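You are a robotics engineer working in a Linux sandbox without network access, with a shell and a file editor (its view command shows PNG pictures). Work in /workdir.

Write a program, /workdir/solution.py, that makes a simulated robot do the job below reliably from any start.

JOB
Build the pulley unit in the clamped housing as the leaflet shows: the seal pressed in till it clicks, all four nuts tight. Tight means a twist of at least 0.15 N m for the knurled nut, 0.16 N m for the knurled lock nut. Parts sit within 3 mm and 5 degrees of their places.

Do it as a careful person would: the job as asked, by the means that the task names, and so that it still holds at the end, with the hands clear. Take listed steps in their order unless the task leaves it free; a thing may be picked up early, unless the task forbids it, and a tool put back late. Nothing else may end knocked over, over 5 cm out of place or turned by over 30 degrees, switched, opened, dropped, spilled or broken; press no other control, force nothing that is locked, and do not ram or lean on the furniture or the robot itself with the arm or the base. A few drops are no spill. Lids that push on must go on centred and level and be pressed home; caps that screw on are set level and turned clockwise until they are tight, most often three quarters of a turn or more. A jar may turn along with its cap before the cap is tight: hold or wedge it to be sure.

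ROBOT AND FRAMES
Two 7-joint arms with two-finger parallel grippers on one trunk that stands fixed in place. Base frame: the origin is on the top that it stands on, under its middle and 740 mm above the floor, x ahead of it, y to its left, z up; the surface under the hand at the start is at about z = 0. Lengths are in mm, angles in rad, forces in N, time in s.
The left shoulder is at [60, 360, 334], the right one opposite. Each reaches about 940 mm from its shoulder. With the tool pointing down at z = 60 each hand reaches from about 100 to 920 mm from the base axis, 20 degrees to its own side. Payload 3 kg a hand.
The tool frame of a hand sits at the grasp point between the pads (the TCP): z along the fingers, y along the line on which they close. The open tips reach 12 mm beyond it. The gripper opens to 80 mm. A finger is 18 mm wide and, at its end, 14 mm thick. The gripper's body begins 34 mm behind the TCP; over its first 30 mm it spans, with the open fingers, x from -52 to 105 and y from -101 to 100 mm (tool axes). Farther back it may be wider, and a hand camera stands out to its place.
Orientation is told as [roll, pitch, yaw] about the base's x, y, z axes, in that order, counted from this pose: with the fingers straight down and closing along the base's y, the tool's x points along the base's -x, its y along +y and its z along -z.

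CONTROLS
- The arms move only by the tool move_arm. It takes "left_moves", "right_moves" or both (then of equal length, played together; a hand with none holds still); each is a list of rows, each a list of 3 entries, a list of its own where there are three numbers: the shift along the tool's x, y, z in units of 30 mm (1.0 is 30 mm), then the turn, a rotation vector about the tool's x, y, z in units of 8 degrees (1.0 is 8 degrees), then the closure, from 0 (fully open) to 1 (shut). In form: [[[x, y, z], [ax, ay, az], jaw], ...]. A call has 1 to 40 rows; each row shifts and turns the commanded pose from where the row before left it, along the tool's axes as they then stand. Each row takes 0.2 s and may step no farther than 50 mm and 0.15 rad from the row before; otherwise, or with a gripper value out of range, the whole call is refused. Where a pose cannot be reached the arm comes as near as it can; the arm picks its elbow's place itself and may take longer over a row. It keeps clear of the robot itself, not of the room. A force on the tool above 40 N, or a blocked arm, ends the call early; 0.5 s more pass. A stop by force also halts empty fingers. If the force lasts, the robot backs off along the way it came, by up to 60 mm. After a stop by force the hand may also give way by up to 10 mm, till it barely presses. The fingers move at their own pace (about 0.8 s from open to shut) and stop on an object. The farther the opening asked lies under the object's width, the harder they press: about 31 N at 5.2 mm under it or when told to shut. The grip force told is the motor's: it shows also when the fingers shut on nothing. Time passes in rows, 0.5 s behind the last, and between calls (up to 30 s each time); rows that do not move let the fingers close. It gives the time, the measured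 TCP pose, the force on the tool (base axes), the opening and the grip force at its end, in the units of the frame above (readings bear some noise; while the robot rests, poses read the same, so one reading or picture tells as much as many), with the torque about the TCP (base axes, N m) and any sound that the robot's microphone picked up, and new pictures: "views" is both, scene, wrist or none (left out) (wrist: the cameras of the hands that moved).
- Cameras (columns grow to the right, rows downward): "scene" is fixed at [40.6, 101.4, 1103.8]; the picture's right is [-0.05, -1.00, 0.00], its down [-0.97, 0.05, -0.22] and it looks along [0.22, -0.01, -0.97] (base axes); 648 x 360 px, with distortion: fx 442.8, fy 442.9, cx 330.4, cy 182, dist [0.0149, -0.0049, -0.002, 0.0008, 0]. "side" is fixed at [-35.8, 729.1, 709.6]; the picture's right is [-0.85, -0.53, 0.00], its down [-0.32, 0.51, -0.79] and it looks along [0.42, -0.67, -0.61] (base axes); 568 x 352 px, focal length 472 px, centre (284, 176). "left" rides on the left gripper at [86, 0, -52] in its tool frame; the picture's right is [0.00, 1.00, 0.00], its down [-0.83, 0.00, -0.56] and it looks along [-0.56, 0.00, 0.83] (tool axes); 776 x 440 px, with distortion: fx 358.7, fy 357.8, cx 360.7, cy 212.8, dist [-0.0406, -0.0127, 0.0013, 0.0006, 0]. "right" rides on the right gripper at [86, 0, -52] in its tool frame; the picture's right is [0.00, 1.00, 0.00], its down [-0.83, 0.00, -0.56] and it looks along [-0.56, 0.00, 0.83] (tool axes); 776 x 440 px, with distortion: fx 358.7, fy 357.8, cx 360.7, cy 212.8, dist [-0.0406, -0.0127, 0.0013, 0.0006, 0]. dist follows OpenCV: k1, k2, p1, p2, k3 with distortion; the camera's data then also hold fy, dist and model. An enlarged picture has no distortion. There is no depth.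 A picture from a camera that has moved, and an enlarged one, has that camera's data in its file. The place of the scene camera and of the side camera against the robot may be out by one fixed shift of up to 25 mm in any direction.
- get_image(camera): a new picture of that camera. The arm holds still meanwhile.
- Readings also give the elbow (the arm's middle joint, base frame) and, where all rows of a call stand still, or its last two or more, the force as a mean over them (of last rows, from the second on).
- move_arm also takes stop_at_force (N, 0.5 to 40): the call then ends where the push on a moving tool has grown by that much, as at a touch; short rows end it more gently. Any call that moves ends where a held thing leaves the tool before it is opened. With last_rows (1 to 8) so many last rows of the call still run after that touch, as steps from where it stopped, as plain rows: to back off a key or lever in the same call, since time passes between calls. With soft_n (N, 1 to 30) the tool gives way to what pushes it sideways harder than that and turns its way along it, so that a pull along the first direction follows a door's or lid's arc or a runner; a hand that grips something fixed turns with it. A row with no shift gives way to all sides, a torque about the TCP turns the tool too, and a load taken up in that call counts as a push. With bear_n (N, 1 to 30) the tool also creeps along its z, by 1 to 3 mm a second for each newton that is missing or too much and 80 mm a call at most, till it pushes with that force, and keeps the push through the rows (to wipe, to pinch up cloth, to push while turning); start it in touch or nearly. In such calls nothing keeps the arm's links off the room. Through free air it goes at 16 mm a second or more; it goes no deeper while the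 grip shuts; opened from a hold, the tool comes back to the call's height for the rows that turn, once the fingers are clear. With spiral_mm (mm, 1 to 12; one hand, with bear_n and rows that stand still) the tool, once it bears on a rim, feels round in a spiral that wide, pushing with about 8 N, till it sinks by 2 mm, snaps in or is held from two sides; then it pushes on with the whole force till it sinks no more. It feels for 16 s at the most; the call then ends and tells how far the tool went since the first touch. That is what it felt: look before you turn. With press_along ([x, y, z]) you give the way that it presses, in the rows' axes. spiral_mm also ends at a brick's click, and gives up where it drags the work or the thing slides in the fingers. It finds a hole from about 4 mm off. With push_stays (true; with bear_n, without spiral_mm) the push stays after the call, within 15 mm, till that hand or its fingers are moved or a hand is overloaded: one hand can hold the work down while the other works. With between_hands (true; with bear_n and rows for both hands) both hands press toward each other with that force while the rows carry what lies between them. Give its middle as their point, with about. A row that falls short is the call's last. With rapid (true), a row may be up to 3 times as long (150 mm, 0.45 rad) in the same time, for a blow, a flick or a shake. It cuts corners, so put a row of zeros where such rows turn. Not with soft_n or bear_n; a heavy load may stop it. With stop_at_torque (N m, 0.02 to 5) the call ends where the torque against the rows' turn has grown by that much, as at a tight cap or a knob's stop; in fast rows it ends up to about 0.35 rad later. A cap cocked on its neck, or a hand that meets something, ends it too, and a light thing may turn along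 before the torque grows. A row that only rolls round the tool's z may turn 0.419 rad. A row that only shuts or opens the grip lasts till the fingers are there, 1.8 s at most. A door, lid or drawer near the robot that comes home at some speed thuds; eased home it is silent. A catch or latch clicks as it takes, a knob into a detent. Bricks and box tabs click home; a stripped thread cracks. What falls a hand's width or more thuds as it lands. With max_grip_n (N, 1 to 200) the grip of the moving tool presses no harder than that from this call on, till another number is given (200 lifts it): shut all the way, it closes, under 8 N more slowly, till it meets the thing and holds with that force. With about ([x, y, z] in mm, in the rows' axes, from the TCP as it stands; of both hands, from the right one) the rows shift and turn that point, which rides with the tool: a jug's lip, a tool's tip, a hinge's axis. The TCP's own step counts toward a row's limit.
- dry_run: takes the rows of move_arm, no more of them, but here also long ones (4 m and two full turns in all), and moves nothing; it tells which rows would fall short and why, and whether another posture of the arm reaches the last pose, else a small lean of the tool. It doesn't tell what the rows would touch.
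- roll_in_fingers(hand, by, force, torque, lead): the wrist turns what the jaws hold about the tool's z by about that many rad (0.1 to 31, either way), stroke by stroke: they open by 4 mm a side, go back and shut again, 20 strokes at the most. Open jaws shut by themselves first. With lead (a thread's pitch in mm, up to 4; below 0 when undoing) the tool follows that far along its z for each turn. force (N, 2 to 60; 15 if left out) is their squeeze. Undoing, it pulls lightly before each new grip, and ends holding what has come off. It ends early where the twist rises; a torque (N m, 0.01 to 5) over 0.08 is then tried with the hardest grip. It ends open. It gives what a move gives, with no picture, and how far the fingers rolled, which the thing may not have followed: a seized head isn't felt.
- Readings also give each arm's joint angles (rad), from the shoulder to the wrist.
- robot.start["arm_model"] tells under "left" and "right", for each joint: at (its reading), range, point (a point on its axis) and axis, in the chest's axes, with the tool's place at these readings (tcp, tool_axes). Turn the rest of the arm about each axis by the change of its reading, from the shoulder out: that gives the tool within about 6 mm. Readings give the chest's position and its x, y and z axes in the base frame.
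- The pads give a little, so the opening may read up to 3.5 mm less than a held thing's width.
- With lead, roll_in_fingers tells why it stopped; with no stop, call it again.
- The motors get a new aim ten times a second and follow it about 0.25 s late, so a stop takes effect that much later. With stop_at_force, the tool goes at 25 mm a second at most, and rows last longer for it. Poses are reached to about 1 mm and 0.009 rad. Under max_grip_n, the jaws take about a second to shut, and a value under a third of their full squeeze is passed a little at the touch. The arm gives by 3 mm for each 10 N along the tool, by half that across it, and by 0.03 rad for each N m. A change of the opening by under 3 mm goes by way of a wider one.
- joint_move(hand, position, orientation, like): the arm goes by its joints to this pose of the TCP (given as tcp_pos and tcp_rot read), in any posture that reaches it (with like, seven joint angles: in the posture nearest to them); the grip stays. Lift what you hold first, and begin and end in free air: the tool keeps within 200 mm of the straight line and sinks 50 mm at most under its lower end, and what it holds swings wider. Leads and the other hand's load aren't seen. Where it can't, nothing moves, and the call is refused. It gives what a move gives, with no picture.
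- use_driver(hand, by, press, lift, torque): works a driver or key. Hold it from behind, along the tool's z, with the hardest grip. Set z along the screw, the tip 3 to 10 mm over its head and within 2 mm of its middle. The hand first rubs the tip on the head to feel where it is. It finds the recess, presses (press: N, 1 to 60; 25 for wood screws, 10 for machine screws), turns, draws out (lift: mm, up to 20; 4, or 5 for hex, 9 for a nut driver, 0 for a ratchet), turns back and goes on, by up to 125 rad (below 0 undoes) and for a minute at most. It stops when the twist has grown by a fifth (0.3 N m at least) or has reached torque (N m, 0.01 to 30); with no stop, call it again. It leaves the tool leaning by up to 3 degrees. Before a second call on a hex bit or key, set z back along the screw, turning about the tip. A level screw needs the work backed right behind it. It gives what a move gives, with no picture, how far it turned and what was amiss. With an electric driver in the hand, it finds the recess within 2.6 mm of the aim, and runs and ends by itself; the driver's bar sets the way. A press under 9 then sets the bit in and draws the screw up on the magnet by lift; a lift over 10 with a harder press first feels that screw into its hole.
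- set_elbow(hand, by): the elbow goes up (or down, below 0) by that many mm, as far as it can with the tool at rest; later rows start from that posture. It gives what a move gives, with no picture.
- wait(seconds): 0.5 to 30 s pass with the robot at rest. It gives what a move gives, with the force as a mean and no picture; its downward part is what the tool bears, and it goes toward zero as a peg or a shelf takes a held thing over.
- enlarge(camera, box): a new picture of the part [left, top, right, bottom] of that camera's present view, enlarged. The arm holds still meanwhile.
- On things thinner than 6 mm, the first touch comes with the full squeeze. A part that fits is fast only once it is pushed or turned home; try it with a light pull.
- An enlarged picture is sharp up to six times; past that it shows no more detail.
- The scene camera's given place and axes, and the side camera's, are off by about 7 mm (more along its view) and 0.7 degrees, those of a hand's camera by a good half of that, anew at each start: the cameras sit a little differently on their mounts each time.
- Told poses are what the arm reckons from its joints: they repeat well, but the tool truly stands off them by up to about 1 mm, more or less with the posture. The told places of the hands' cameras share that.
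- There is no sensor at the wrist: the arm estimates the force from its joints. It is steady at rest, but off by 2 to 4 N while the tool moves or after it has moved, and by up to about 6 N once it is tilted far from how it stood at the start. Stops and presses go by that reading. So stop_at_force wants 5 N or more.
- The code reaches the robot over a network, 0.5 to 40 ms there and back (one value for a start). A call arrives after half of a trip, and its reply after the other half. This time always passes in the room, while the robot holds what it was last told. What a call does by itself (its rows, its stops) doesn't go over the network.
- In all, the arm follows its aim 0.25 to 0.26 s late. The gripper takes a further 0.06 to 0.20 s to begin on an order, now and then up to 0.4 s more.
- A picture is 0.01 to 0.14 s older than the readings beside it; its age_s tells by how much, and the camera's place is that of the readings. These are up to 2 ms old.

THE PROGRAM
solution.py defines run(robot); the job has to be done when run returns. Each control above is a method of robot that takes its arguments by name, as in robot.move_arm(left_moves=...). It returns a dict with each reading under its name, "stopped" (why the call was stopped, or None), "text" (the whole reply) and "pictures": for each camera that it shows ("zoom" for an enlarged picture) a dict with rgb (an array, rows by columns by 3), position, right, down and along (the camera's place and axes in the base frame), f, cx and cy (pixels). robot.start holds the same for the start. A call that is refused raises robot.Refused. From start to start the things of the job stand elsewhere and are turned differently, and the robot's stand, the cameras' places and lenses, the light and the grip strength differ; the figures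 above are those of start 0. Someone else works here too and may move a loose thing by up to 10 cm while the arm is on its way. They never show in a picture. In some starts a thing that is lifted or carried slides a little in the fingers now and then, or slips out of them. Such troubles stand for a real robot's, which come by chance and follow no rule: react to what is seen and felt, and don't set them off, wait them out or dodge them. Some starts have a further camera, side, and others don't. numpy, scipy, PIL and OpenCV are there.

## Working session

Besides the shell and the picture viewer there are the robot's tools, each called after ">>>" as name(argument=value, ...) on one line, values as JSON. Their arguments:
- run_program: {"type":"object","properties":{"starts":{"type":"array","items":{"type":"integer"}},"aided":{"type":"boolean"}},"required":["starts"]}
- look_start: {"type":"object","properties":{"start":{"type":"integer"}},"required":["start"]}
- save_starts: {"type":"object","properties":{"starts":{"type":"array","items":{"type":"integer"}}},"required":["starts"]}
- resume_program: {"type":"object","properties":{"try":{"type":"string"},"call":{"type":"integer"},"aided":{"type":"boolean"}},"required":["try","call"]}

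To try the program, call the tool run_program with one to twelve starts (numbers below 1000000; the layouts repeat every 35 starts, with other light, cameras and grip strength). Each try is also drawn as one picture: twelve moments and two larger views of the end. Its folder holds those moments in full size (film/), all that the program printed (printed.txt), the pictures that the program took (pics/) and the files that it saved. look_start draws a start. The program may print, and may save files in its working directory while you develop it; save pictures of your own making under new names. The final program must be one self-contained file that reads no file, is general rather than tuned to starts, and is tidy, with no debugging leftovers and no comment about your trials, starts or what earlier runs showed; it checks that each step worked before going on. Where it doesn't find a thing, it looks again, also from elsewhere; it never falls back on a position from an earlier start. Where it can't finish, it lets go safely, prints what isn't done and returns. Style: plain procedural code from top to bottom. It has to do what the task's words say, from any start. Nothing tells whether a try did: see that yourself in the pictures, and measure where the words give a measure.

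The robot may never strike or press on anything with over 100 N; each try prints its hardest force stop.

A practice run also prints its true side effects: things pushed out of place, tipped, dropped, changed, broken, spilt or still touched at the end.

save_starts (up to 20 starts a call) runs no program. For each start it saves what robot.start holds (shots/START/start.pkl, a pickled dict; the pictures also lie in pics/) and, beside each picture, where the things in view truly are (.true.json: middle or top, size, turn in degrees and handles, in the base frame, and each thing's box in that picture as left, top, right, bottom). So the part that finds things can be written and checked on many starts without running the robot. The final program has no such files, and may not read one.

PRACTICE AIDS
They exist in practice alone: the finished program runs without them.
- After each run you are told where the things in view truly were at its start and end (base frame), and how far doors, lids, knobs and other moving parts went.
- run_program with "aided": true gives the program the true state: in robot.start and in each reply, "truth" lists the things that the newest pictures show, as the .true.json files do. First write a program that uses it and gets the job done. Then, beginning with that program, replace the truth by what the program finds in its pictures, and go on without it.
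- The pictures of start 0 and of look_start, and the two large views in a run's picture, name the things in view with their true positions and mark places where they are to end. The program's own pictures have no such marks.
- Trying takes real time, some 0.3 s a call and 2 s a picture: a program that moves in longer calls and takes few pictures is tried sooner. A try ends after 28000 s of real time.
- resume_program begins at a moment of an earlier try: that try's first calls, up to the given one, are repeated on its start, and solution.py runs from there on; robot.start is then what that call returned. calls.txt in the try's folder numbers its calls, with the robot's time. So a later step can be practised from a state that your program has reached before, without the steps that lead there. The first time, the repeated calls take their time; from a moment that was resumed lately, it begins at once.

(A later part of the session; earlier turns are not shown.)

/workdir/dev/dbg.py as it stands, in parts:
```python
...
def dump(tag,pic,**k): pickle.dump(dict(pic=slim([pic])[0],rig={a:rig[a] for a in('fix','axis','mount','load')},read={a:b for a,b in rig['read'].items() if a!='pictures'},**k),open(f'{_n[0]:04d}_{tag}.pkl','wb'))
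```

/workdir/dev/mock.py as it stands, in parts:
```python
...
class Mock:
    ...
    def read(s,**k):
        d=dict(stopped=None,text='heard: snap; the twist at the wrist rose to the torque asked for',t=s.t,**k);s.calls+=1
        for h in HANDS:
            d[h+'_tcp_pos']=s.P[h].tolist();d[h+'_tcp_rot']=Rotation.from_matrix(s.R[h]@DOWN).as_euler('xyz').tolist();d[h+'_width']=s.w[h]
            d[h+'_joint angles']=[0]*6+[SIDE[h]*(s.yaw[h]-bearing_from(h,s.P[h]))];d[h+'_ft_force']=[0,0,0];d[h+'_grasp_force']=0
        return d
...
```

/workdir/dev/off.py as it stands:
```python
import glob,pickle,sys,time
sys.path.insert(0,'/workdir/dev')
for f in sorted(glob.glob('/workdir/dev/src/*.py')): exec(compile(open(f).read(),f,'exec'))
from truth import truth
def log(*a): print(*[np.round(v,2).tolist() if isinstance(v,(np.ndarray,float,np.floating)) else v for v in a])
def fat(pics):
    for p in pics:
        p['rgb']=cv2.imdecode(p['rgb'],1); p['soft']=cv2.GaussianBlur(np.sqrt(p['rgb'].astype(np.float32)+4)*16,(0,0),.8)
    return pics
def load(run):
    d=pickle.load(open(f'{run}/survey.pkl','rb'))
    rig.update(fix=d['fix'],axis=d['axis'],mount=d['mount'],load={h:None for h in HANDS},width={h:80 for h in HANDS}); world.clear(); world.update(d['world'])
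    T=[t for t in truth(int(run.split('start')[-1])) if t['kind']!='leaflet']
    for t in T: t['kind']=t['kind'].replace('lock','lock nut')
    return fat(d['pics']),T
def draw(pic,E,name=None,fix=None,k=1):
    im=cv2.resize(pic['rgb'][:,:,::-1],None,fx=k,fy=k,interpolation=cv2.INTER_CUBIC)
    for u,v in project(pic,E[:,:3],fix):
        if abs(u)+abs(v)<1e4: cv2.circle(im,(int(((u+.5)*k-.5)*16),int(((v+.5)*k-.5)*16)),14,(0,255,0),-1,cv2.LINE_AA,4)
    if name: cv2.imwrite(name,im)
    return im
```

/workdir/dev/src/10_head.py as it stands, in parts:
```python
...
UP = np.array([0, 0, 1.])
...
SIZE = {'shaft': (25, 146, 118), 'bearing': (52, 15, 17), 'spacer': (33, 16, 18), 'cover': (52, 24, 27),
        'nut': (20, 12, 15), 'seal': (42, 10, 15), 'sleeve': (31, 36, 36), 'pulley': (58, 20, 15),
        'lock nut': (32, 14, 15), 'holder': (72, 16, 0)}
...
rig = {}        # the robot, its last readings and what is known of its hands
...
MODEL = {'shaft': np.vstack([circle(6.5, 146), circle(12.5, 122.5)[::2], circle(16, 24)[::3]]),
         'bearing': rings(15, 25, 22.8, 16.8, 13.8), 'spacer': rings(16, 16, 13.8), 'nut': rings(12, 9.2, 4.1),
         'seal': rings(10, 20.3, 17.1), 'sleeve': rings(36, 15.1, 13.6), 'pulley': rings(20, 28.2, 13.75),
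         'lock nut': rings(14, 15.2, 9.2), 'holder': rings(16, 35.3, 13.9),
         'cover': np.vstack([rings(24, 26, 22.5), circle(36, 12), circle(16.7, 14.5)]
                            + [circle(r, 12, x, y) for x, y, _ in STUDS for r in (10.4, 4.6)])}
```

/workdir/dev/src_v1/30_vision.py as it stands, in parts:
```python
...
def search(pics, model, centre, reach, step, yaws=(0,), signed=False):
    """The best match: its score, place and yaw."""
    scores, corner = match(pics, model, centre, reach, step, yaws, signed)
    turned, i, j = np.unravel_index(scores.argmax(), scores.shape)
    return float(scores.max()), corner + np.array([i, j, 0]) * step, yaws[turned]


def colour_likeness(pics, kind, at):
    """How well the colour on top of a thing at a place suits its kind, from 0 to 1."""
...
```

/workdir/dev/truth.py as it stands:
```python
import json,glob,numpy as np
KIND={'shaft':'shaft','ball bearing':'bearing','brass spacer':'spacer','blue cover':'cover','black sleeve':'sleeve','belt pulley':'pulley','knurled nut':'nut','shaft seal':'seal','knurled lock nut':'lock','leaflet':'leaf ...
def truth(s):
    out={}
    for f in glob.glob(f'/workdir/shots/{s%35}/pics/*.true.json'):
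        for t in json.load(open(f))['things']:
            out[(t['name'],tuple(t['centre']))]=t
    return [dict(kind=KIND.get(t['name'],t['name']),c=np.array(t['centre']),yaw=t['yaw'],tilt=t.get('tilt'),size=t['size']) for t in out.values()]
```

```bash
cd /workdir; grep -h "^EXP" runs/025_start12/log.txt | sed -E "s/'name': //; s/'size': \[[^]]*\], //; s/, 'box'.*//; s/'foot_top_z'/ft/" | cut -c1-260; grep -B1 -A22 "^EXP {" runs/025_start12/log.txt | grep move | cut -c1-120 | head -12; echo; grep -hE "^EXP| roll " runs/026_start90/log.txt | sed -E "s/'stop_at_torque': //; s/, /,/g" | cut -c1-150
```

```text
EXP [77.0, 222.0] left 0.6     .......    
EXP [77.0, 222.0] left 0.75     ..eee..    
EXP [77.0, 222.0] left 0.87     .ee##e.    
EXP [77.0, 222.0] right -0.3     ...........
EXP [77.0, 222.0] right 0     ...........
EXP [77.0, 222.0] right 0.4     ...........
EXP [77.0, 222.0] right 0.8     .........ii
EXP [183.0, -409.0] left -0.3 ...........    
EXP [183.0, -409.0] left 0 ...........    
EXP [183.0, -409.0] left 0.4 ...........    
EXP [183.0, -409.0] left 0.8 ...........    
EXP [183.0, -409.0] right 0.6     .......    
EXP [183.0, -409.0] right 0.75     ..eee..    
EXP [183.0, -409.0] right 0.87     .e##ie.    
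EXP [182.0, 293.0] left 0.6     .......    
EXP [182.0, 293.0] left 0.75     ..eee..    
EXP [182.0, 293.0] left 0.87     .e###e.    
EXP [182.0, 293.0] right -0.3     ...........
EXP [182.0, 293.0] right 0     ...........
EXP [182.0, 293.0] right 0.4     ...........
EXP [182.0, 293.0] right 0.8     +..........
EXP {'shaft', 'centre': [413.0, 287.0, 14.0], 'yaw': -36.0, 'tilt': 92, ft: [-10.0, 39.0]}
EXP 0.5 {'shaft', 'centre': [407.0, 280.0, 47.0], 'yaw': 10.0, 'tilt': 58, ft: [-10.0, 103.0]}
EXP 1 {'shaft', 'centre': [388.0, 253.0, 76.0], 'yaw': 18.0, 'tilt': 45, ft: [9.0, 143.0]}
EXP 1.57 {'shaft', 'centre': [352.0, 203.0, 85.0], 'yaw': 19.0, 'tilt': 43, ft: [16.0, 153.0]}
EXP up {'shaft', 'centre': [352.0, 203.0, 104.0], 'yaw': 20.0, 'tilt': 42, ft: [35.0, 173.0]}
EXP 20 {'shaft', 'centre': [352.0, 203.0, 104.0], 'yaw': 20.0, 'tilt': 42, ft: [35.0, 173.0]}
EXP 15 {'shaft', 'centre': [359.0, 212.0, 96.0], 'yaw': 25.0, 'tilt': 22, ft: [20.0, 172.0]}
EXP 12 {'shaft', 'centre': [360.0, 215.0, 95.0], 'yaw': 26.0, 'tilt': 18, ft: [19.0, 171.0]}
EXP 9 {'shaft', 'centre': [364.0, 220.0, 92.0], 'yaw': 27.0, 'tilt': 8, ft: [17.0, 167.0]}
EXP 7 {'shaft', 'centre': [365.0, 220.0, 92.0], 'yaw': 27.0, 'tilt': 7, ft: [17.0, 167.0]}
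EXP {'shaft', 'centre': [228.0, 150.0, 20.0], 'yaw': 39.0, 'tilt': 86, ft: [-1.0, 41.0]} {'name': 'black sleeve', 'centre': [426.0, -282.0, 16.0], 'size': [31.0, 31.0, 36.0], 'yaw': 125.0, 'tilt': 90, 'foot_top_z': [-6.0, 37.0]}
    #66 110 move l [439.0, 322.2, 74.6, 0.94, -0.01] F[-1.0, -0.3, 0.2] w50.0/0.1
    #67 113 move l [439.2, 321.4, 15.0, 0.94, 0.0] F[-0.8, -0.4, -0.5] w50.0/0.1
    #68 114 move l [439.2, 321.4, 14.8, 0.95, 0.0] F[-0.6, -0.8, -0.5] w25.0/25.9
    #69 116 move l [429.4, 310.6, 71.0, 0.94, 0.0] F[-1.2, -1.7, -2.9] w24.6/25.6
    #70 118 move l [407.1, 278.8, 108.0, 0.94, 0.0] F[-1.1, 0.5, -5.6] w24.6/26.0
    #71 120 move l [370.1, 227.3, 117.9, 0.94, 0.0] F[-1.8, 0.8, -5.5] w24.6/25.8
    #72 121 move l [370.2, 227.9, 137.5, 0.94, 0.0] F[-0.9, -0.9, -4.7] w24.6/26.4
    #73 123 move l [370.2, 227.8, 137.5, 0.94, 0.0] F[-0.9, -1.5, -4.8] w24.6/26.3
    #74 125 move l [370.1, 228.1, 137.6, 0.94, 0.0] F[-0.3, -0.2, -5.2] w24.6/15.8
    #75 126 move l [370.0, 228.0, 138.3, 0.94, 0.0] F[-1.3, 0.3, -5.9] w24.6/13.3
    #76 128 move l [370.1, 227.7, 137.9, 0.94, -0.0] F[-0.2, -1.0, -5.5] w24.6/8.1
    #77 130 move l [370.1, 227.7, 137.9, 0.94, -0.0] F[-0.2, -1.8, -5.7] w24.6/7.3

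EXP start yaw -153.0
EXP free 0.06 15 True 0.99 0.16
EXP free 0.06 5 False 1.51 0.01
EXP free 0.1 15 True 0.43 0.0
EXP free 0.1 5 True 1.01 0.01
EXP free 0.15 15 True 0.18 0.17
EXP free 0.15 5 True 0.87 0.13
EXP 1.5 4 {} - turned 1.51 T 0.0 F [-1.4,-3.0,-0.6] g 22.7 yaw -161.0
EXP 1.5 4 {} - turned 1.5 T -0.03 F [-3.2,-4.4,2.3] g 21.7 yaw -162.0
EXP 1.5 4 {} - turned 1.5 T -0.09 F [-2.4,-4.7,-0.8] g 22.1 yaw -162.0
EXP -1.5 6 {} - turned -1.5 T -0.09 F [0.0,-2.9,0.1] g 22.1 yaw -161.0
EXP 1.2 24 {0.08} STOP turned 0.01 T -0.04 F [-1.6,-0.4,0.3] g 21.6 yaw -160.0
EXP 1.2 24 {0.08} STOP turned 0.01 T 0.11 F [-1.3,1.1,0.0] g 22.5 yaw -160.0
EXP 1.2 24 {0.12} STOP turned 0.03 T 0.09 F [-0.6,-0.4,0.1] g 22.6 yaw -160.0
EXP 1.2 24 {0.12} STOP turned 0.03 T 0.15 F [-0.9,-0.2,-0.2] g 22.0 yaw -160.0
EXP 1.2 24 {0.16} STOP turned 0.05 T -0.03 F [-1.4,0.8,-0.2] g 22.0 yaw -161.0
EXP 1.2 24 {0.16} STOP turned 0.03 T 0.1 F [-1.1,0.3,0.2] g 21.5 yaw -161.0
EXP 1.2 24 {0.2} STOP turned 0.04 T 0.08 F [-1.9,0.2,1.2] g 22.0 yaw -161.0
EXP 1.2 24 {0.2} STOP turned 0.04 T 0.09 F [-2.4,1.4,-1.3] g 22.1 yaw -161.0
EXP 1.2 24 {0.25} STOP turned 0.06 T 0.19 F [-1.1,0.5,0.7] g 21.5 yaw -161.0
EXP 1.2 24 {0.25} STOP turned 0.07 T 0.17 F [-0.8,0.4,-0.4] g 21.9 yaw -161.0
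EXP 1.2 24 {0.3} - turned 1.2 T 0.11 F [-1.4,-2.2,2.0] g 21.8 yaw -162.0
EXP 1.2 24 {0.4} - turned 1.2 T 0.11 F [-1.6,-3.1,0.2] g 21.9 yaw -163.0
EXP 1.5 4 {} - turned 1.5 T 0.07 F [-0.4,-1.6,0.6] g 22.2 yaw -163.0
EXP 1.5 4 {} - turned 1.51 T 0.03 F [-2.0,-7.6,-0.3] g 21.6 yaw -163.0
EXP 1.5 4 {} - turned 1.5 T -0.01 F [-3.1,-9.1,1.0] g 21.8 yaw -164.0
EXP 1.5 4 {} - turned 1.5 T -0.01 F [-5.7,-11.1,4.7] g 22.1 yaw -164.0
EXP 1.5 10 {0.17} STOP turned 0.1 T 0.21 F [1.4,2.1,-0.6] g 22.1 yaw -164.0
EXP 1.5 10 {0.17} STOP turned 0.08 T 0.23 F [-0.7,2.0,0.1] g 22.2 yaw -164.0
EXP 1.5 10 {0.17} STOP turned 0.08 T 0.15 F [-0.9,1.7,1.0] g 22.1 yaw -164.0
EXP 1.5 10 {0.2} STOP turned 0.1 T 0.25 F [-1.6,1.2,0.9] g 22.0 yaw -164.0
EXP 1.5 10 {0.2} STOP turned 0.1 T 0.3 F [-1.1,0.9,-0.4] g 22.0 yaw -164.0
EXP 1.5 10 {0.2} STOP turned 0.09 T 0.3 F [-1.8,1.0,-1.0] g 22.0 yaw -164.0
    #120 621 roll r [366.5,-24.4,111.5,0.65,0.0] F[-1.2,0.5,-0.3] w29.2/0.0 fingers rolled: 0.035 strokes: 2 stopped: the twist at the wrist rose to t
EXP roll 0.17 -164.0
    #122 635 roll r [365.4,-25.0,111.6,0.64,0.0] F[-1.7,0.7,0.0] w29.2/0.1 fingers rolled: 0.035 strokes: 2 stopped: the twist at the wrist rose to th
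EXP roll 0.17 -164.0
    #124 648 roll r [365.2,-25.4,111.3,0.65,0.0] F[-2.0,1.5,0.2] w29.2/0.2 fingers rolled: 0.035 strokes: 2 stopped: the twist at the wrist rose to th
EXP roll 0.19 -164.0
    #126 662 roll r [366.1,-24.9,111.3,0.66,-0.0] F[-0.3,-0.7,0.4] w29.2/0.1 fingers rolled: 0.035 strokes: 2 stopped: the twist at the wrist rose to 
EXP roll 0.19 -164.0
```

```bash
cd /workdir; cat > tmp/h.py <<'E'
exec(open('/workdir/dev/off.py').read())
import collections
SEAT=[('shaft',12),('bearing',36.5),('spacer',51.5),('bearing',67.5),('cover',83),('nut',101.5),('nut',95),('nut',101.5),('nut',95),('nut',101.5),('nut',95),('seal',102),('seal',100),('sleeve',82.5),('pulley',118.5),('lock nut',147.5),('lock nut',138.5)]
def est(d,kind,heights,spot=None):
    rig.update(d['rig']);pic=d['P'];place=rig['axis'][d['hand']]+(d['spot'] if spot is None else spot)
    model=MODEL[kind][MODEL[kind][:,2]>SIZE[kind][1]-30]
    R=[search([pic],model,place+z*UP,1.5,.3) for z in heights];i=np.argmax([r[0] for r in R])
    return heights[i],R[i][0],colour_likeness([pic],kind,R[i][1])
res=collections.defaultdict(list)
for run in sys.argv[1:]:
    D=[pickle.load(open(f,'rb')) for f in sorted(glob.glob(run+'/*seat.pkl'))]
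    for d in D: d['P']=fat([d['pic']])[0]
    for i,(d,(kind,seat)) in enumerate(zip(D,SEAT)):
        assert d['kind']==kind
        z,s,c=est(d,kind,np.arange(seat-6,seat+12,1.));res[i,kind,'P'].append((z-seat,s,c))
        if i in(1,2,3,4,11,13,14,15):
            p=D[4 if i==11 else i-1]
            z,s,c=est(p,kind,np.arange(seat-6,150,2.),0);res[i,kind,'A'].append((z-seat,s,c))
pickle.dump(dict(res),open(f'tmp/h{len(sys.argv)}.pkl','wb'))
E
(python tmp/h.py runs/024_start{71,73,77,81,83} & python tmp/h.py runs/024_start{88,89,90,94,104,103}; wait); python - <<'E'
import pickle,numpy as np
a=pickle.load(open('/workdir/tmp/h6.pkl','rb'));b=pickle.load(open('/workdir/tmp/h7.pkl','rb'))
for k in sorted(a):
    v=np.array(a[k]+b.get(k,[]));print(k,'dz %.1f..%.1f'%(v[:,0].min(),v[:,0].max()),'score %.2f..%.2f'%(v[:,1].min(),v[:,1].max()),'col %.2f..%.2f'%(v[:,2].min(),v[:,2].max()),'prod %.2f..%.2f'%((v[:,1]*v[:,2]).min(),(v[:,1]*v[:,2]).max()))
E
```

```text
(0, 'shaft', 'P') dz -1.0..2.0 score 0.59..0.74 col 0.58..0.87 prod 0.41..0.59
(1, 'bearing', 'A') dz 42.0..82.0 score 0.07..0.12 col 0.00..0.00 prod 0.00..0.00
(1, 'bearing', 'P') dz -5.0..-1.0 score 0.43..0.58 col 0.07..0.51 prod 0.03..0.28
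(2, 'spacer', 'A') dz -6.0..-2.0 score 0.29..0.47 col 0.06..0.19 prod 0.02..0.06
(2, 'spacer', 'P') dz -3.0..6.0 score 0.49..0.62 col 0.44..0.93 prod 0.24..0.58
(3, 'bearing', 'A') dz -6.0..2.0 score 0.26..0.34 col 0.03..0.22 prod 0.01..0.07
(3, 'bearing', 'P') dz -3.0..-1.0 score 0.58..0.65 col 0.71..0.98 prod 0.42..0.62
(4, 'cover', 'A') dz -6.0..0.0 score 0.17..0.25 col 0.10..0.26 prod 0.02..0.05
(4, 'cover', 'P') dz -2.0..0.0 score 0.49..0.59 col 0.83..0.99 prod 0.42..0.58
(5, 'nut', 'P') dz 0.0..3.0 score 0.75..0.86 col 0.74..0.93 prod 0.57..0.75
(6, 'nut', 'P') dz 0.0..4.0 score 0.85..0.91 col 0.68..0.96 prod 0.60..0.87
(7, 'nut', 'P') dz -3.0..1.0 score 0.83..0.98 col 0.83..1.00 prod 0.79..0.96
(8, 'nut', 'P') dz -2.0..3.0 score 0.82..0.99 col 0.54..1.00 prod 0.50..0.98
(9, 'nut', 'P') dz -2.0..2.0 score 0.79..0.95 col 0.48..0.95 prod 0.43..0.91
(10, 'nut', 'P') dz 0.0..4.0 score 0.86..0.91 col 0.45..0.98 prod 0.39..0.87
(11, 'seal', 'A') dz -6.0..8.0 score 0.38..0.44 col 0.00..0.00 prod 0.00..0.00
(11, 'seal', 'P') dz 0.0..2.0 score 0.60..0.67 col 0.78..0.98 prod 0.48..0.66
(12, 'seal', 'P') dz 1.0..3.0 score 0.59..0.65 col 0.84..0.97 prod 0.51..0.63
(13, 'sleeve', 'A') dz -2.0..8.0 score 0.40..0.48 col 0.01..0.46 prod 0.01..0.19
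(13, 'sleeve', 'P') dz 1.0..8.0 score 0.56..0.59 col 0.22..0.98 prod 0.13..0.57
(14, 'pulley', 'A') dz -6.0..-4.0 score 0.22..0.30 col 0.11..0.39 prod 0.02..0.10
(14, 'pulley', 'P') dz 0.0..1.0 score 0.70..0.85 col 0.70..0.96 prod 0.52..0.82
(15, 'lock nut', 'A') dz -6.0..-4.0 score 0.19..0.25 col 0.28..0.62 prod 0.07..0.13
(15, 'lock nut', 'P') dz -1.0..1.0 score 0.78..0.85 col 0.68..0.96 prod 0.53..0.82
(16, 'lock nut', 'P') dz 1.0..2.0 score 0.84..0.93 col 0.78..1.00 prod 0.67..0.90
```

```bash
cd /workdir; ls; wc -l dev/src/*.py; cat dev/src/10_head.py dev/src/20_motion.py
```

```text
dev
pics
runs
shots
solution.py
start0
tmp
  100 dev/src/10_head.py
  187 dev/src/20_motion.py
  125 dev/src/30_vision.py
  104 dev/src/40_survey.py
  145 dev/src/50_grasp.py
  156 dev/src/60_build.py
  817 total
"""Builds the pulley unit in the clamped housing, step by step as the leaflet shows.

Lengths are in mm, angles in rad. A stance is a hand's [x, y, z, yaw, pitch].
A model is an array of edge points of a thing, each with its tangent.
"""
import cv2
import numpy as np
from scipy.spatial.transform import Rotation

HANDS = ('left', 'right')
SIDE = {'left': 1, 'right': -1}
SHOULDER = {hand: np.array([60., 360 * SIDE[hand], 334]) for hand in HANDS}
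YAW_RANGE = {'left': (-3.5, 1.9), 'right': (-1.9, 3.5)}     # counted from the line shoulder-hand
DOWN = np.diag([-1., 1, -1])
UP = np.array([0, 0, 1.])
FLAT = np.array([1., 1, 0])

# For each kind: the diameter where it is gripped, its height, and the TCP's height over its underside.
SIZE = {'shaft': (25, 146, 118), 'bearing': (52, 15, 17), 'spacer': (33, 16, 18), 'cover': (52, 24, 27),
        'nut': (20, 12, 15), 'seal': (42, 10, 15), 'sleeve': (31, 36, 36), 'pulley': (58, 20, 15),
        'lock nut': (32, 14, 15), 'holder': (72, 16, 0)}
# A radius on its top face, and the colour there: the logarithms of red/green, blue/green and green/100.
LOOKS = {'shaft': (4, .03, -.03, .3), 'bearing': (19.8, .84, -.15, -.65), 'spacer': (15, .22, -.6, .15),
         'cover': (24.2, -.25, .33, -.45), 'nut': (6.6, .28, -.8, .1), 'seal': (18.7, .7, -.47, -.43),
         'sleeve': (14.3, .08, -.1, -.8), 'pulley': (21, .03, -.03, .6), 'lock nut': (12.2, .1, -.07, -1.1),
         'holder': (25, .03, -.03, -.3)}
COUNT = {**dict.fromkeys(SIZE, 1), 'bearing': 2, 'nut': 3}
STUD_ANGLES = np.radians([0, 120, -120])
STUDS = np.array([[50 * np.cos(a), 50 * np.sin(a), 0] for a in STUD_ANGLES])

# The hand as balls in the tool's frame (x, y, z, radius): a finger from its pad outward, and the rest.
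FINGER = np.array([[-4, 7, 7, 7], [4, 7, 7, 7], [0, 7, -5, 9], [0, 17, -24, 11]])
BODY = np.array([[0, y, z, 20] for y in range(-84, 85, 24) for z in (-53, -72, -90)]
                + [[-40, y, z, 15] for y in (-6, 6) for z in (-54, -70)] + [[0, 0, z, 46] for z in range(-260, -130, 30)]
                + [[93, 0, -65, 21], [45, 0, -87, 9], [65, 0, -79, 9], [0, -68, -127, 23], [0, 88, -115, 14]], float)
# The housing with all on it but the pulley, as upright rounded blocks: x, y, half sides, radius, height.
BLOCKS = np.array([[0, 0, 70, 95, 0, 25], [0, 0, 12, 97, 0, 49], [0, 0, 0, 0, 58, 35], [0, 0, 0, 0, 36, 95],
                   [0, 0, 0, 0, 27, 110], [0, 0, 0, 0, 16, 135], [0, 0, 0, 0, 8, 158]]
                  + [[x, y, 0, 0, 11, 110] for x, y, _ in STUDS])

rig = {}        # the robot, its last readings and what is known of its hands
world = {}      # what has been seen on the table


class Trouble(Exception):
    """A step cannot be done."""


# ---------------------------------------------------------------- geometry and models

def unit(v):
    return v / np.linalg.norm(v, axis=-1, keepdims=True)


def turn(yaw, pitch=0.):
    angles = np.stack(np.broadcast_arrays(pitch, yaw), -1)
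    return Rotation.from_euler('yz', angles.reshape(-1, 2)).as_matrix().reshape(*angles.shape[:-1], 3, 3)


def nearest(angle, to, period=2 * np.pi):
    return angle + period * np.round((to - angle) / period)


def circle(r, z, x=0, y=0):
    a = np.linspace(0, 2 * np.pi, int(np.clip(r * 4, 12, 90)), endpoint=False)
    return np.c_[x + r * np.cos(a), y + r * np.sin(a), np.full(len(a), z), -np.sin(a), np.cos(a), 0 * a]


def rings(z, *radii):
    return np.vstack([circle(r, z) for r in radii])


def line(a, b, n):
    a, b = np.array(a, float), np.array(b, float)
    return np.c_[np.linspace(a, b, 2 * n + 1)[1::2], np.tile(unit(b - a), (n, 1))]


def polygon(corners, n):
    return np.vstack([line(a, b, n) for a, b in zip(corners, corners[1:] + corners[:1])])


def placed(model, at, R=np.eye(3)):
    return np.c_[model[:, :3] @ R.T + at, model[:, 3:] @ R.T]


HOUSING = np.vstack(
    [rings(88, 36, 28), circle(58, 34.8), polygon([[70, 95, 22], [-70, 95, 22], [-70, -95, 22], [70, -95, 22]], 20)]
    + [circle(r, z, x, y) for x, y, _ in STUDS for r, z in ((2, 109), (7, 88))]
    + [circle(6, 24.2, x, y) for x in (-55, 55) for y in (-80, 80)]
    + [polygon([[7.6 * np.cos(a), y + 7.6 * np.sin(a), 47.7] for a in np.arange(6) * np.pi / 3], 3)
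       for y in (-68, 68)])
LEAFLET = polygon([[0, 211, 0], [0, -211, 0], [145, -211, 258], [145, 211, 258]], 8)
MODEL = {'shaft': np.vstack([circle(6.5, 146), circle(12.5, 122.5)[::2], circle(16, 24)[::3]]),
         'bearing': rings(15, 25, 22.8, 16.8, 13.8), 'spacer': rings(16, 16, 13.8), 'nut': rings(12, 9.2, 4.1),
         'seal': rings(10, 20.3, 17.1), 'sleeve': rings(36, 15.1, 13.6), 'pulley': rings(20, 28.2, 13.75),
         'lock nut': rings(14, 15.2, 9.2), 'holder': rings(16, 35.3, 13.9),
         'cover': np.vstack([rings(24, 26, 22.5), circle(36, 12), circle(16.7, 14.5)]
                            + [circle(r, 12, x, y) for x, y, _ in STUDS for r in (10.4, 4.6)])}


# ---------------------------------------------------------------- moving

def act(control, **arguments):
    reply = getattr(rig['robot'], control)(**arguments)
    rig['read'].update(reply)
    return reply


def other(hand):
    return HANDS[hand == 'left']


def pose(hand):
    """The TCP's measured place and axes."""
    read = rig['read']
    return np.array(read[hand + '_tcp_pos']), Rotation.from_euler('xyz', read[hand + '_tcp_rot']).as_matrix() @ DOWN


def bearing_from(hand, at):
    """The direction from a hand's shoulder to a place."""
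    return np.arctan2(at[1] - SHOULDER[hand][1], at[0] - SHOULDER[hand][0])


def stance(hand):
    """The hand's measured stance, its yaw counted as far round as the wrist is wound."""
    at, (_, pitch, yaw) = pose(hand)[0], rig['read'][hand + '_tcp_rot']
    return np.r_[at, nearest(yaw, bearing_from(hand, at) + SIDE[hand] * rig['read'][hand + '_joint angles'][6]), pitch]


def tool_axes(s):
    return turn(s[..., 3], s[..., 4]) @ DOWN


def lifted(s, by):
    return s + [0, 0, by, 0, 0]


def moved_out(s, by):
    """The stance shifted away from the nearer shoulder."""
    return s + np.r_[by * unit(s[:2] - SHOULDER[HANDS[int(s[1] < 0)]][:2]), 0, 0, 0]


def backed(s, by):
    return s - np.r_[by * tool_axes(s)[:, 2], 0, 0]


def between(stances, pace, twist):
    """Small steps along straight lines through the stances."""
    steps = []
    for a, b in zip(stances, stances[1:]):
        n = np.ceil(max(np.linalg.norm(b[:3] - a[:3]) / pace, np.linalg.norm(b[3:] - a[3:]) / twist, 1))
        steps += list(np.linspace(a, b, int(n) + 1)[1:])
    return np.array(steps)


def row(hand, roll=0., width=None):
    """A row that stays in place, but may roll the hand clockwise or set its opening."""
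    if width is not None:
        rig['width'][hand] = min(width, 80)
    return [[0, 0, 0], [0, 0, float(roll / np.radians(8))], float(1 - rig['width'][hand] / 80)]


def rows_through(hand, goals, pace, twist):
    (at, R), rows = pose(hand), []
    for s in between([stance(hand), *goals], pace, twist):
        Q = tool_axes(s)
        rows.append([(R.T @ (s[:3] - at) / 30).tolist(),
                     (Rotation.from_matrix(R.T @ Q).as_rotvec() / np.radians(8)).tolist(), row(hand)[2]])
        at, R = s[:3], Q
    return rows


def play(hand, rows, **options):
    for i in range(0, len(rows), 40):
        reply = act('move_arm', **{hand + '_moves': rows[i:i + 40]}, **options)
        if reply['stopped']:
            break
    return reply


def move(hand, *goals, pace=40, twist=.13, rest=1, **options):
    return play(hand, rows_through(hand, goals, pace, twist) + [row(hand)] * rest, **options)


def set_jaws(hand, width):
    """Opens or shuts the fingers; gives the opening that they reach."""
    return play(hand, [row(hand, width=width), row(hand)])[hand + '_width']


def reachable(hand, goals):
    rows = rows_through(hand, goals, 150, .8)
    return len(rows) <= 40 and 'short' not in rig['robot'].dry_run(**{hand + '_moves': rows})['text']


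def downward(hand):
    return (pose(hand)[1].T @ -UP).tolist()


# ---------------------------------------------------------------- keeping clear

def discs(part):
    """The room that a part takes up, as upright cylinders: x, y, radius, height."""
    width, height, _ = SIZE[part['kind']]
    shape = np.array({'cover': [[0, 0, 36, 24]] + [[x, y, 11, 12] for x, y, _ in STUDS], 'shaft': [[0, 0, 16, 146]]
                      }.get(part['kind'], [[0, 0, width / 2, height]]), float)
    return np.c_[shape[:, :2] @ turn(part['yaw'])[:2, :2].T + part['at'][:2], shape[:, 2:]]


def gap(points, parts):
    """The distance from points to the nearest of some parts, the housing and the leaflet."""
    pulley = [] if world['left']['pulley'] else [[0, 0, 0, 0, 29, 139]]
    blocks = np.array([*np.array([*BLOCKS, *pulley]) + np.r_[world['housing'], 0, 0, 0]]
                      + [[*disc[:2], 0, 0, *disc[2:]] for part in parts for disc in discs(part)])
    aside = np.linalg.norm(np.maximum(abs(points[..., None, :2] - blocks[:, :2]) - blocks[:, 2:4], 0), axis=-1)
    aside, above = aside - blocks[:, 4], points[..., None, 2] - blocks[:, 5]
    low = np.where((aside > 0) & (above > 0), np.hypot(aside, above), np.maximum(aside, above)).min(-1)
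    x, y, z = np.moveaxis((points - world['leaflet'][0]) @ turn(world['leaflet'][1]), -1, 0)
    return np.minimum(low, np.max([abs(y) - 212, .49 * z - .87 * x, z - 267], 0))


def arm_shape(hand, stances):
    """The wrist joint's place, and whether the arm is at ease: not folded up, stretched, leaning back or crowded."""
    along = tool_axes(stances)[..., 2]
    flange = stances[..., :3] - 207 * along - SHOULDER[hand]
    outward = flange * FLAT
    wrist = flange - 88 * unit(outward - along * (outward * along).sum(-1, keepdims=True))
    span = np.linalg.norm(wrist, axis=-1)
    rise = np.arcsin(wrist[..., 2] / span) + np.arccos(np.clip((span ** 2 - 47600) / (653 * span), -1, 1))
    apart = np.linalg.norm((stances[..., :3] - 100 * along - SHOULDER[other(hand)]) * FLAT, axis=-1)
    return wrist + SHOULDER[hand], (span > 208) & (span < 700) & (327 * np.cos(rise) > -110) & (apart > 225)


def clearance(hand, stances, width=None, skip=None):
    """The least room that the hand and its wrist have in each stance; given a width, also the fingers and their load."""
    balls, load = [*BODY], rig['load'][hand]
    if width:
        balls += [(ball + [0, width / 2, 0, 0]) * [1, side, 1, 1] for ball in FINGER for side in (-1, 1)]
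    if width and load:
        rim = circle(61 if load['kind'] == 'cover' else SIZE[load['kind']][0] / 2, 0)[::6]
        balls += [[*point, 1] for point in [load['at'], *placed(rim, load['at'], load['axes'])[:, :3]]]
    balls, parts = np.array(balls), [part for part in world['parts'] if part is not skip]
    centres = stances[:, None, :3] + balls[:, :3] @ np.swapaxes(tool_axes(stances), 1, 2)
    return np.minimum((gap(centres, parts) - balls[:, 3]).min(1), gap(arm_shape(hand, stances)[0], parts) - 60)


def raised(hand, s, height):
    """The stance brought up to a height, and out from the shoulders as far as the arm needs."""
    s = np.r_[s[:2], max(s[2], height), s[3:]]
    return next((moved_out(s, by) for by in range(0, 260, 10) if arm_shape(hand, moved_out(s, by))[1]), s)


def route(hand, here, goal):
    """The lowest clear way between two stances: up, round the shoulder, and down."""
    ways = []
    for height in (70, 150, 210, 270, 330):
        a, b = raised(hand, here, height), raised(hand, goal, height)
        arc, hub = np.linspace(a, b, int(np.linalg.norm(b[:2] - a[:2]) / 120) + 2), SHOULDER[hand][:2]
        radii = np.linspace(np.linalg.norm(a[:2] - hub), np.linalg.norm(b[:2] - hub), len(arc))
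        arc[:, :2] = hub + unit(arc[:, :2] - hub) * radii[:, None]
        way = [raised(hand, s, 0) for s in arc] + [goal]
        steps = between([here, here, *way], 12, .12)
        room, count = clearance(hand, steps, rig['read'][hand + '_width'] + 1), np.arange(len(steps))
        wanted = np.minimum(np.minimum(room[0] + 2 * count, room[-1] + 2 * count[::-1]) - 3, 18)
        ways.append((min((room - wanted).min(), 0), -height, way))
    return max(ways, key=lambda option: option[:2])[2]


def travel(hand, goal):
    """Takes the hand through free air to a stance; tells whether it is there."""
    reply = move(hand, *route(hand, stance(hand), goal), rest=2)
    return not reply['stopped'] and np.linalg.norm(pose(hand)[0] - goal[:3]) < 15


def park(hand):
    y = SIDE[hand] * np.clip(450 + SIDE[hand] * world['housing'][1], 380, 520)
    goal = np.array([470, y, 330, -1.57 * SIDE[hand], 0])
    if np.linalg.norm(pose(hand)[0] - goal[:3]) > 20:
        travel(hand, goal)


def wrist_yaws(hand, place, yaws, margin=0):
    """Those of the yaws, give or take whole turns, that the wrist can take at a place; the easiest first."""
    ahead, (low, high) = bearing_from(hand, place), YAW_RANGE[hand]
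    yaws = np.add.outer(yaws, 2 * np.pi * np.arange(-1, 2)).ravel() - ahead
    return [ahead + yaw for yaw in sorted(yaws, key=abs) if low + margin <= yaw <= high - margin]
```

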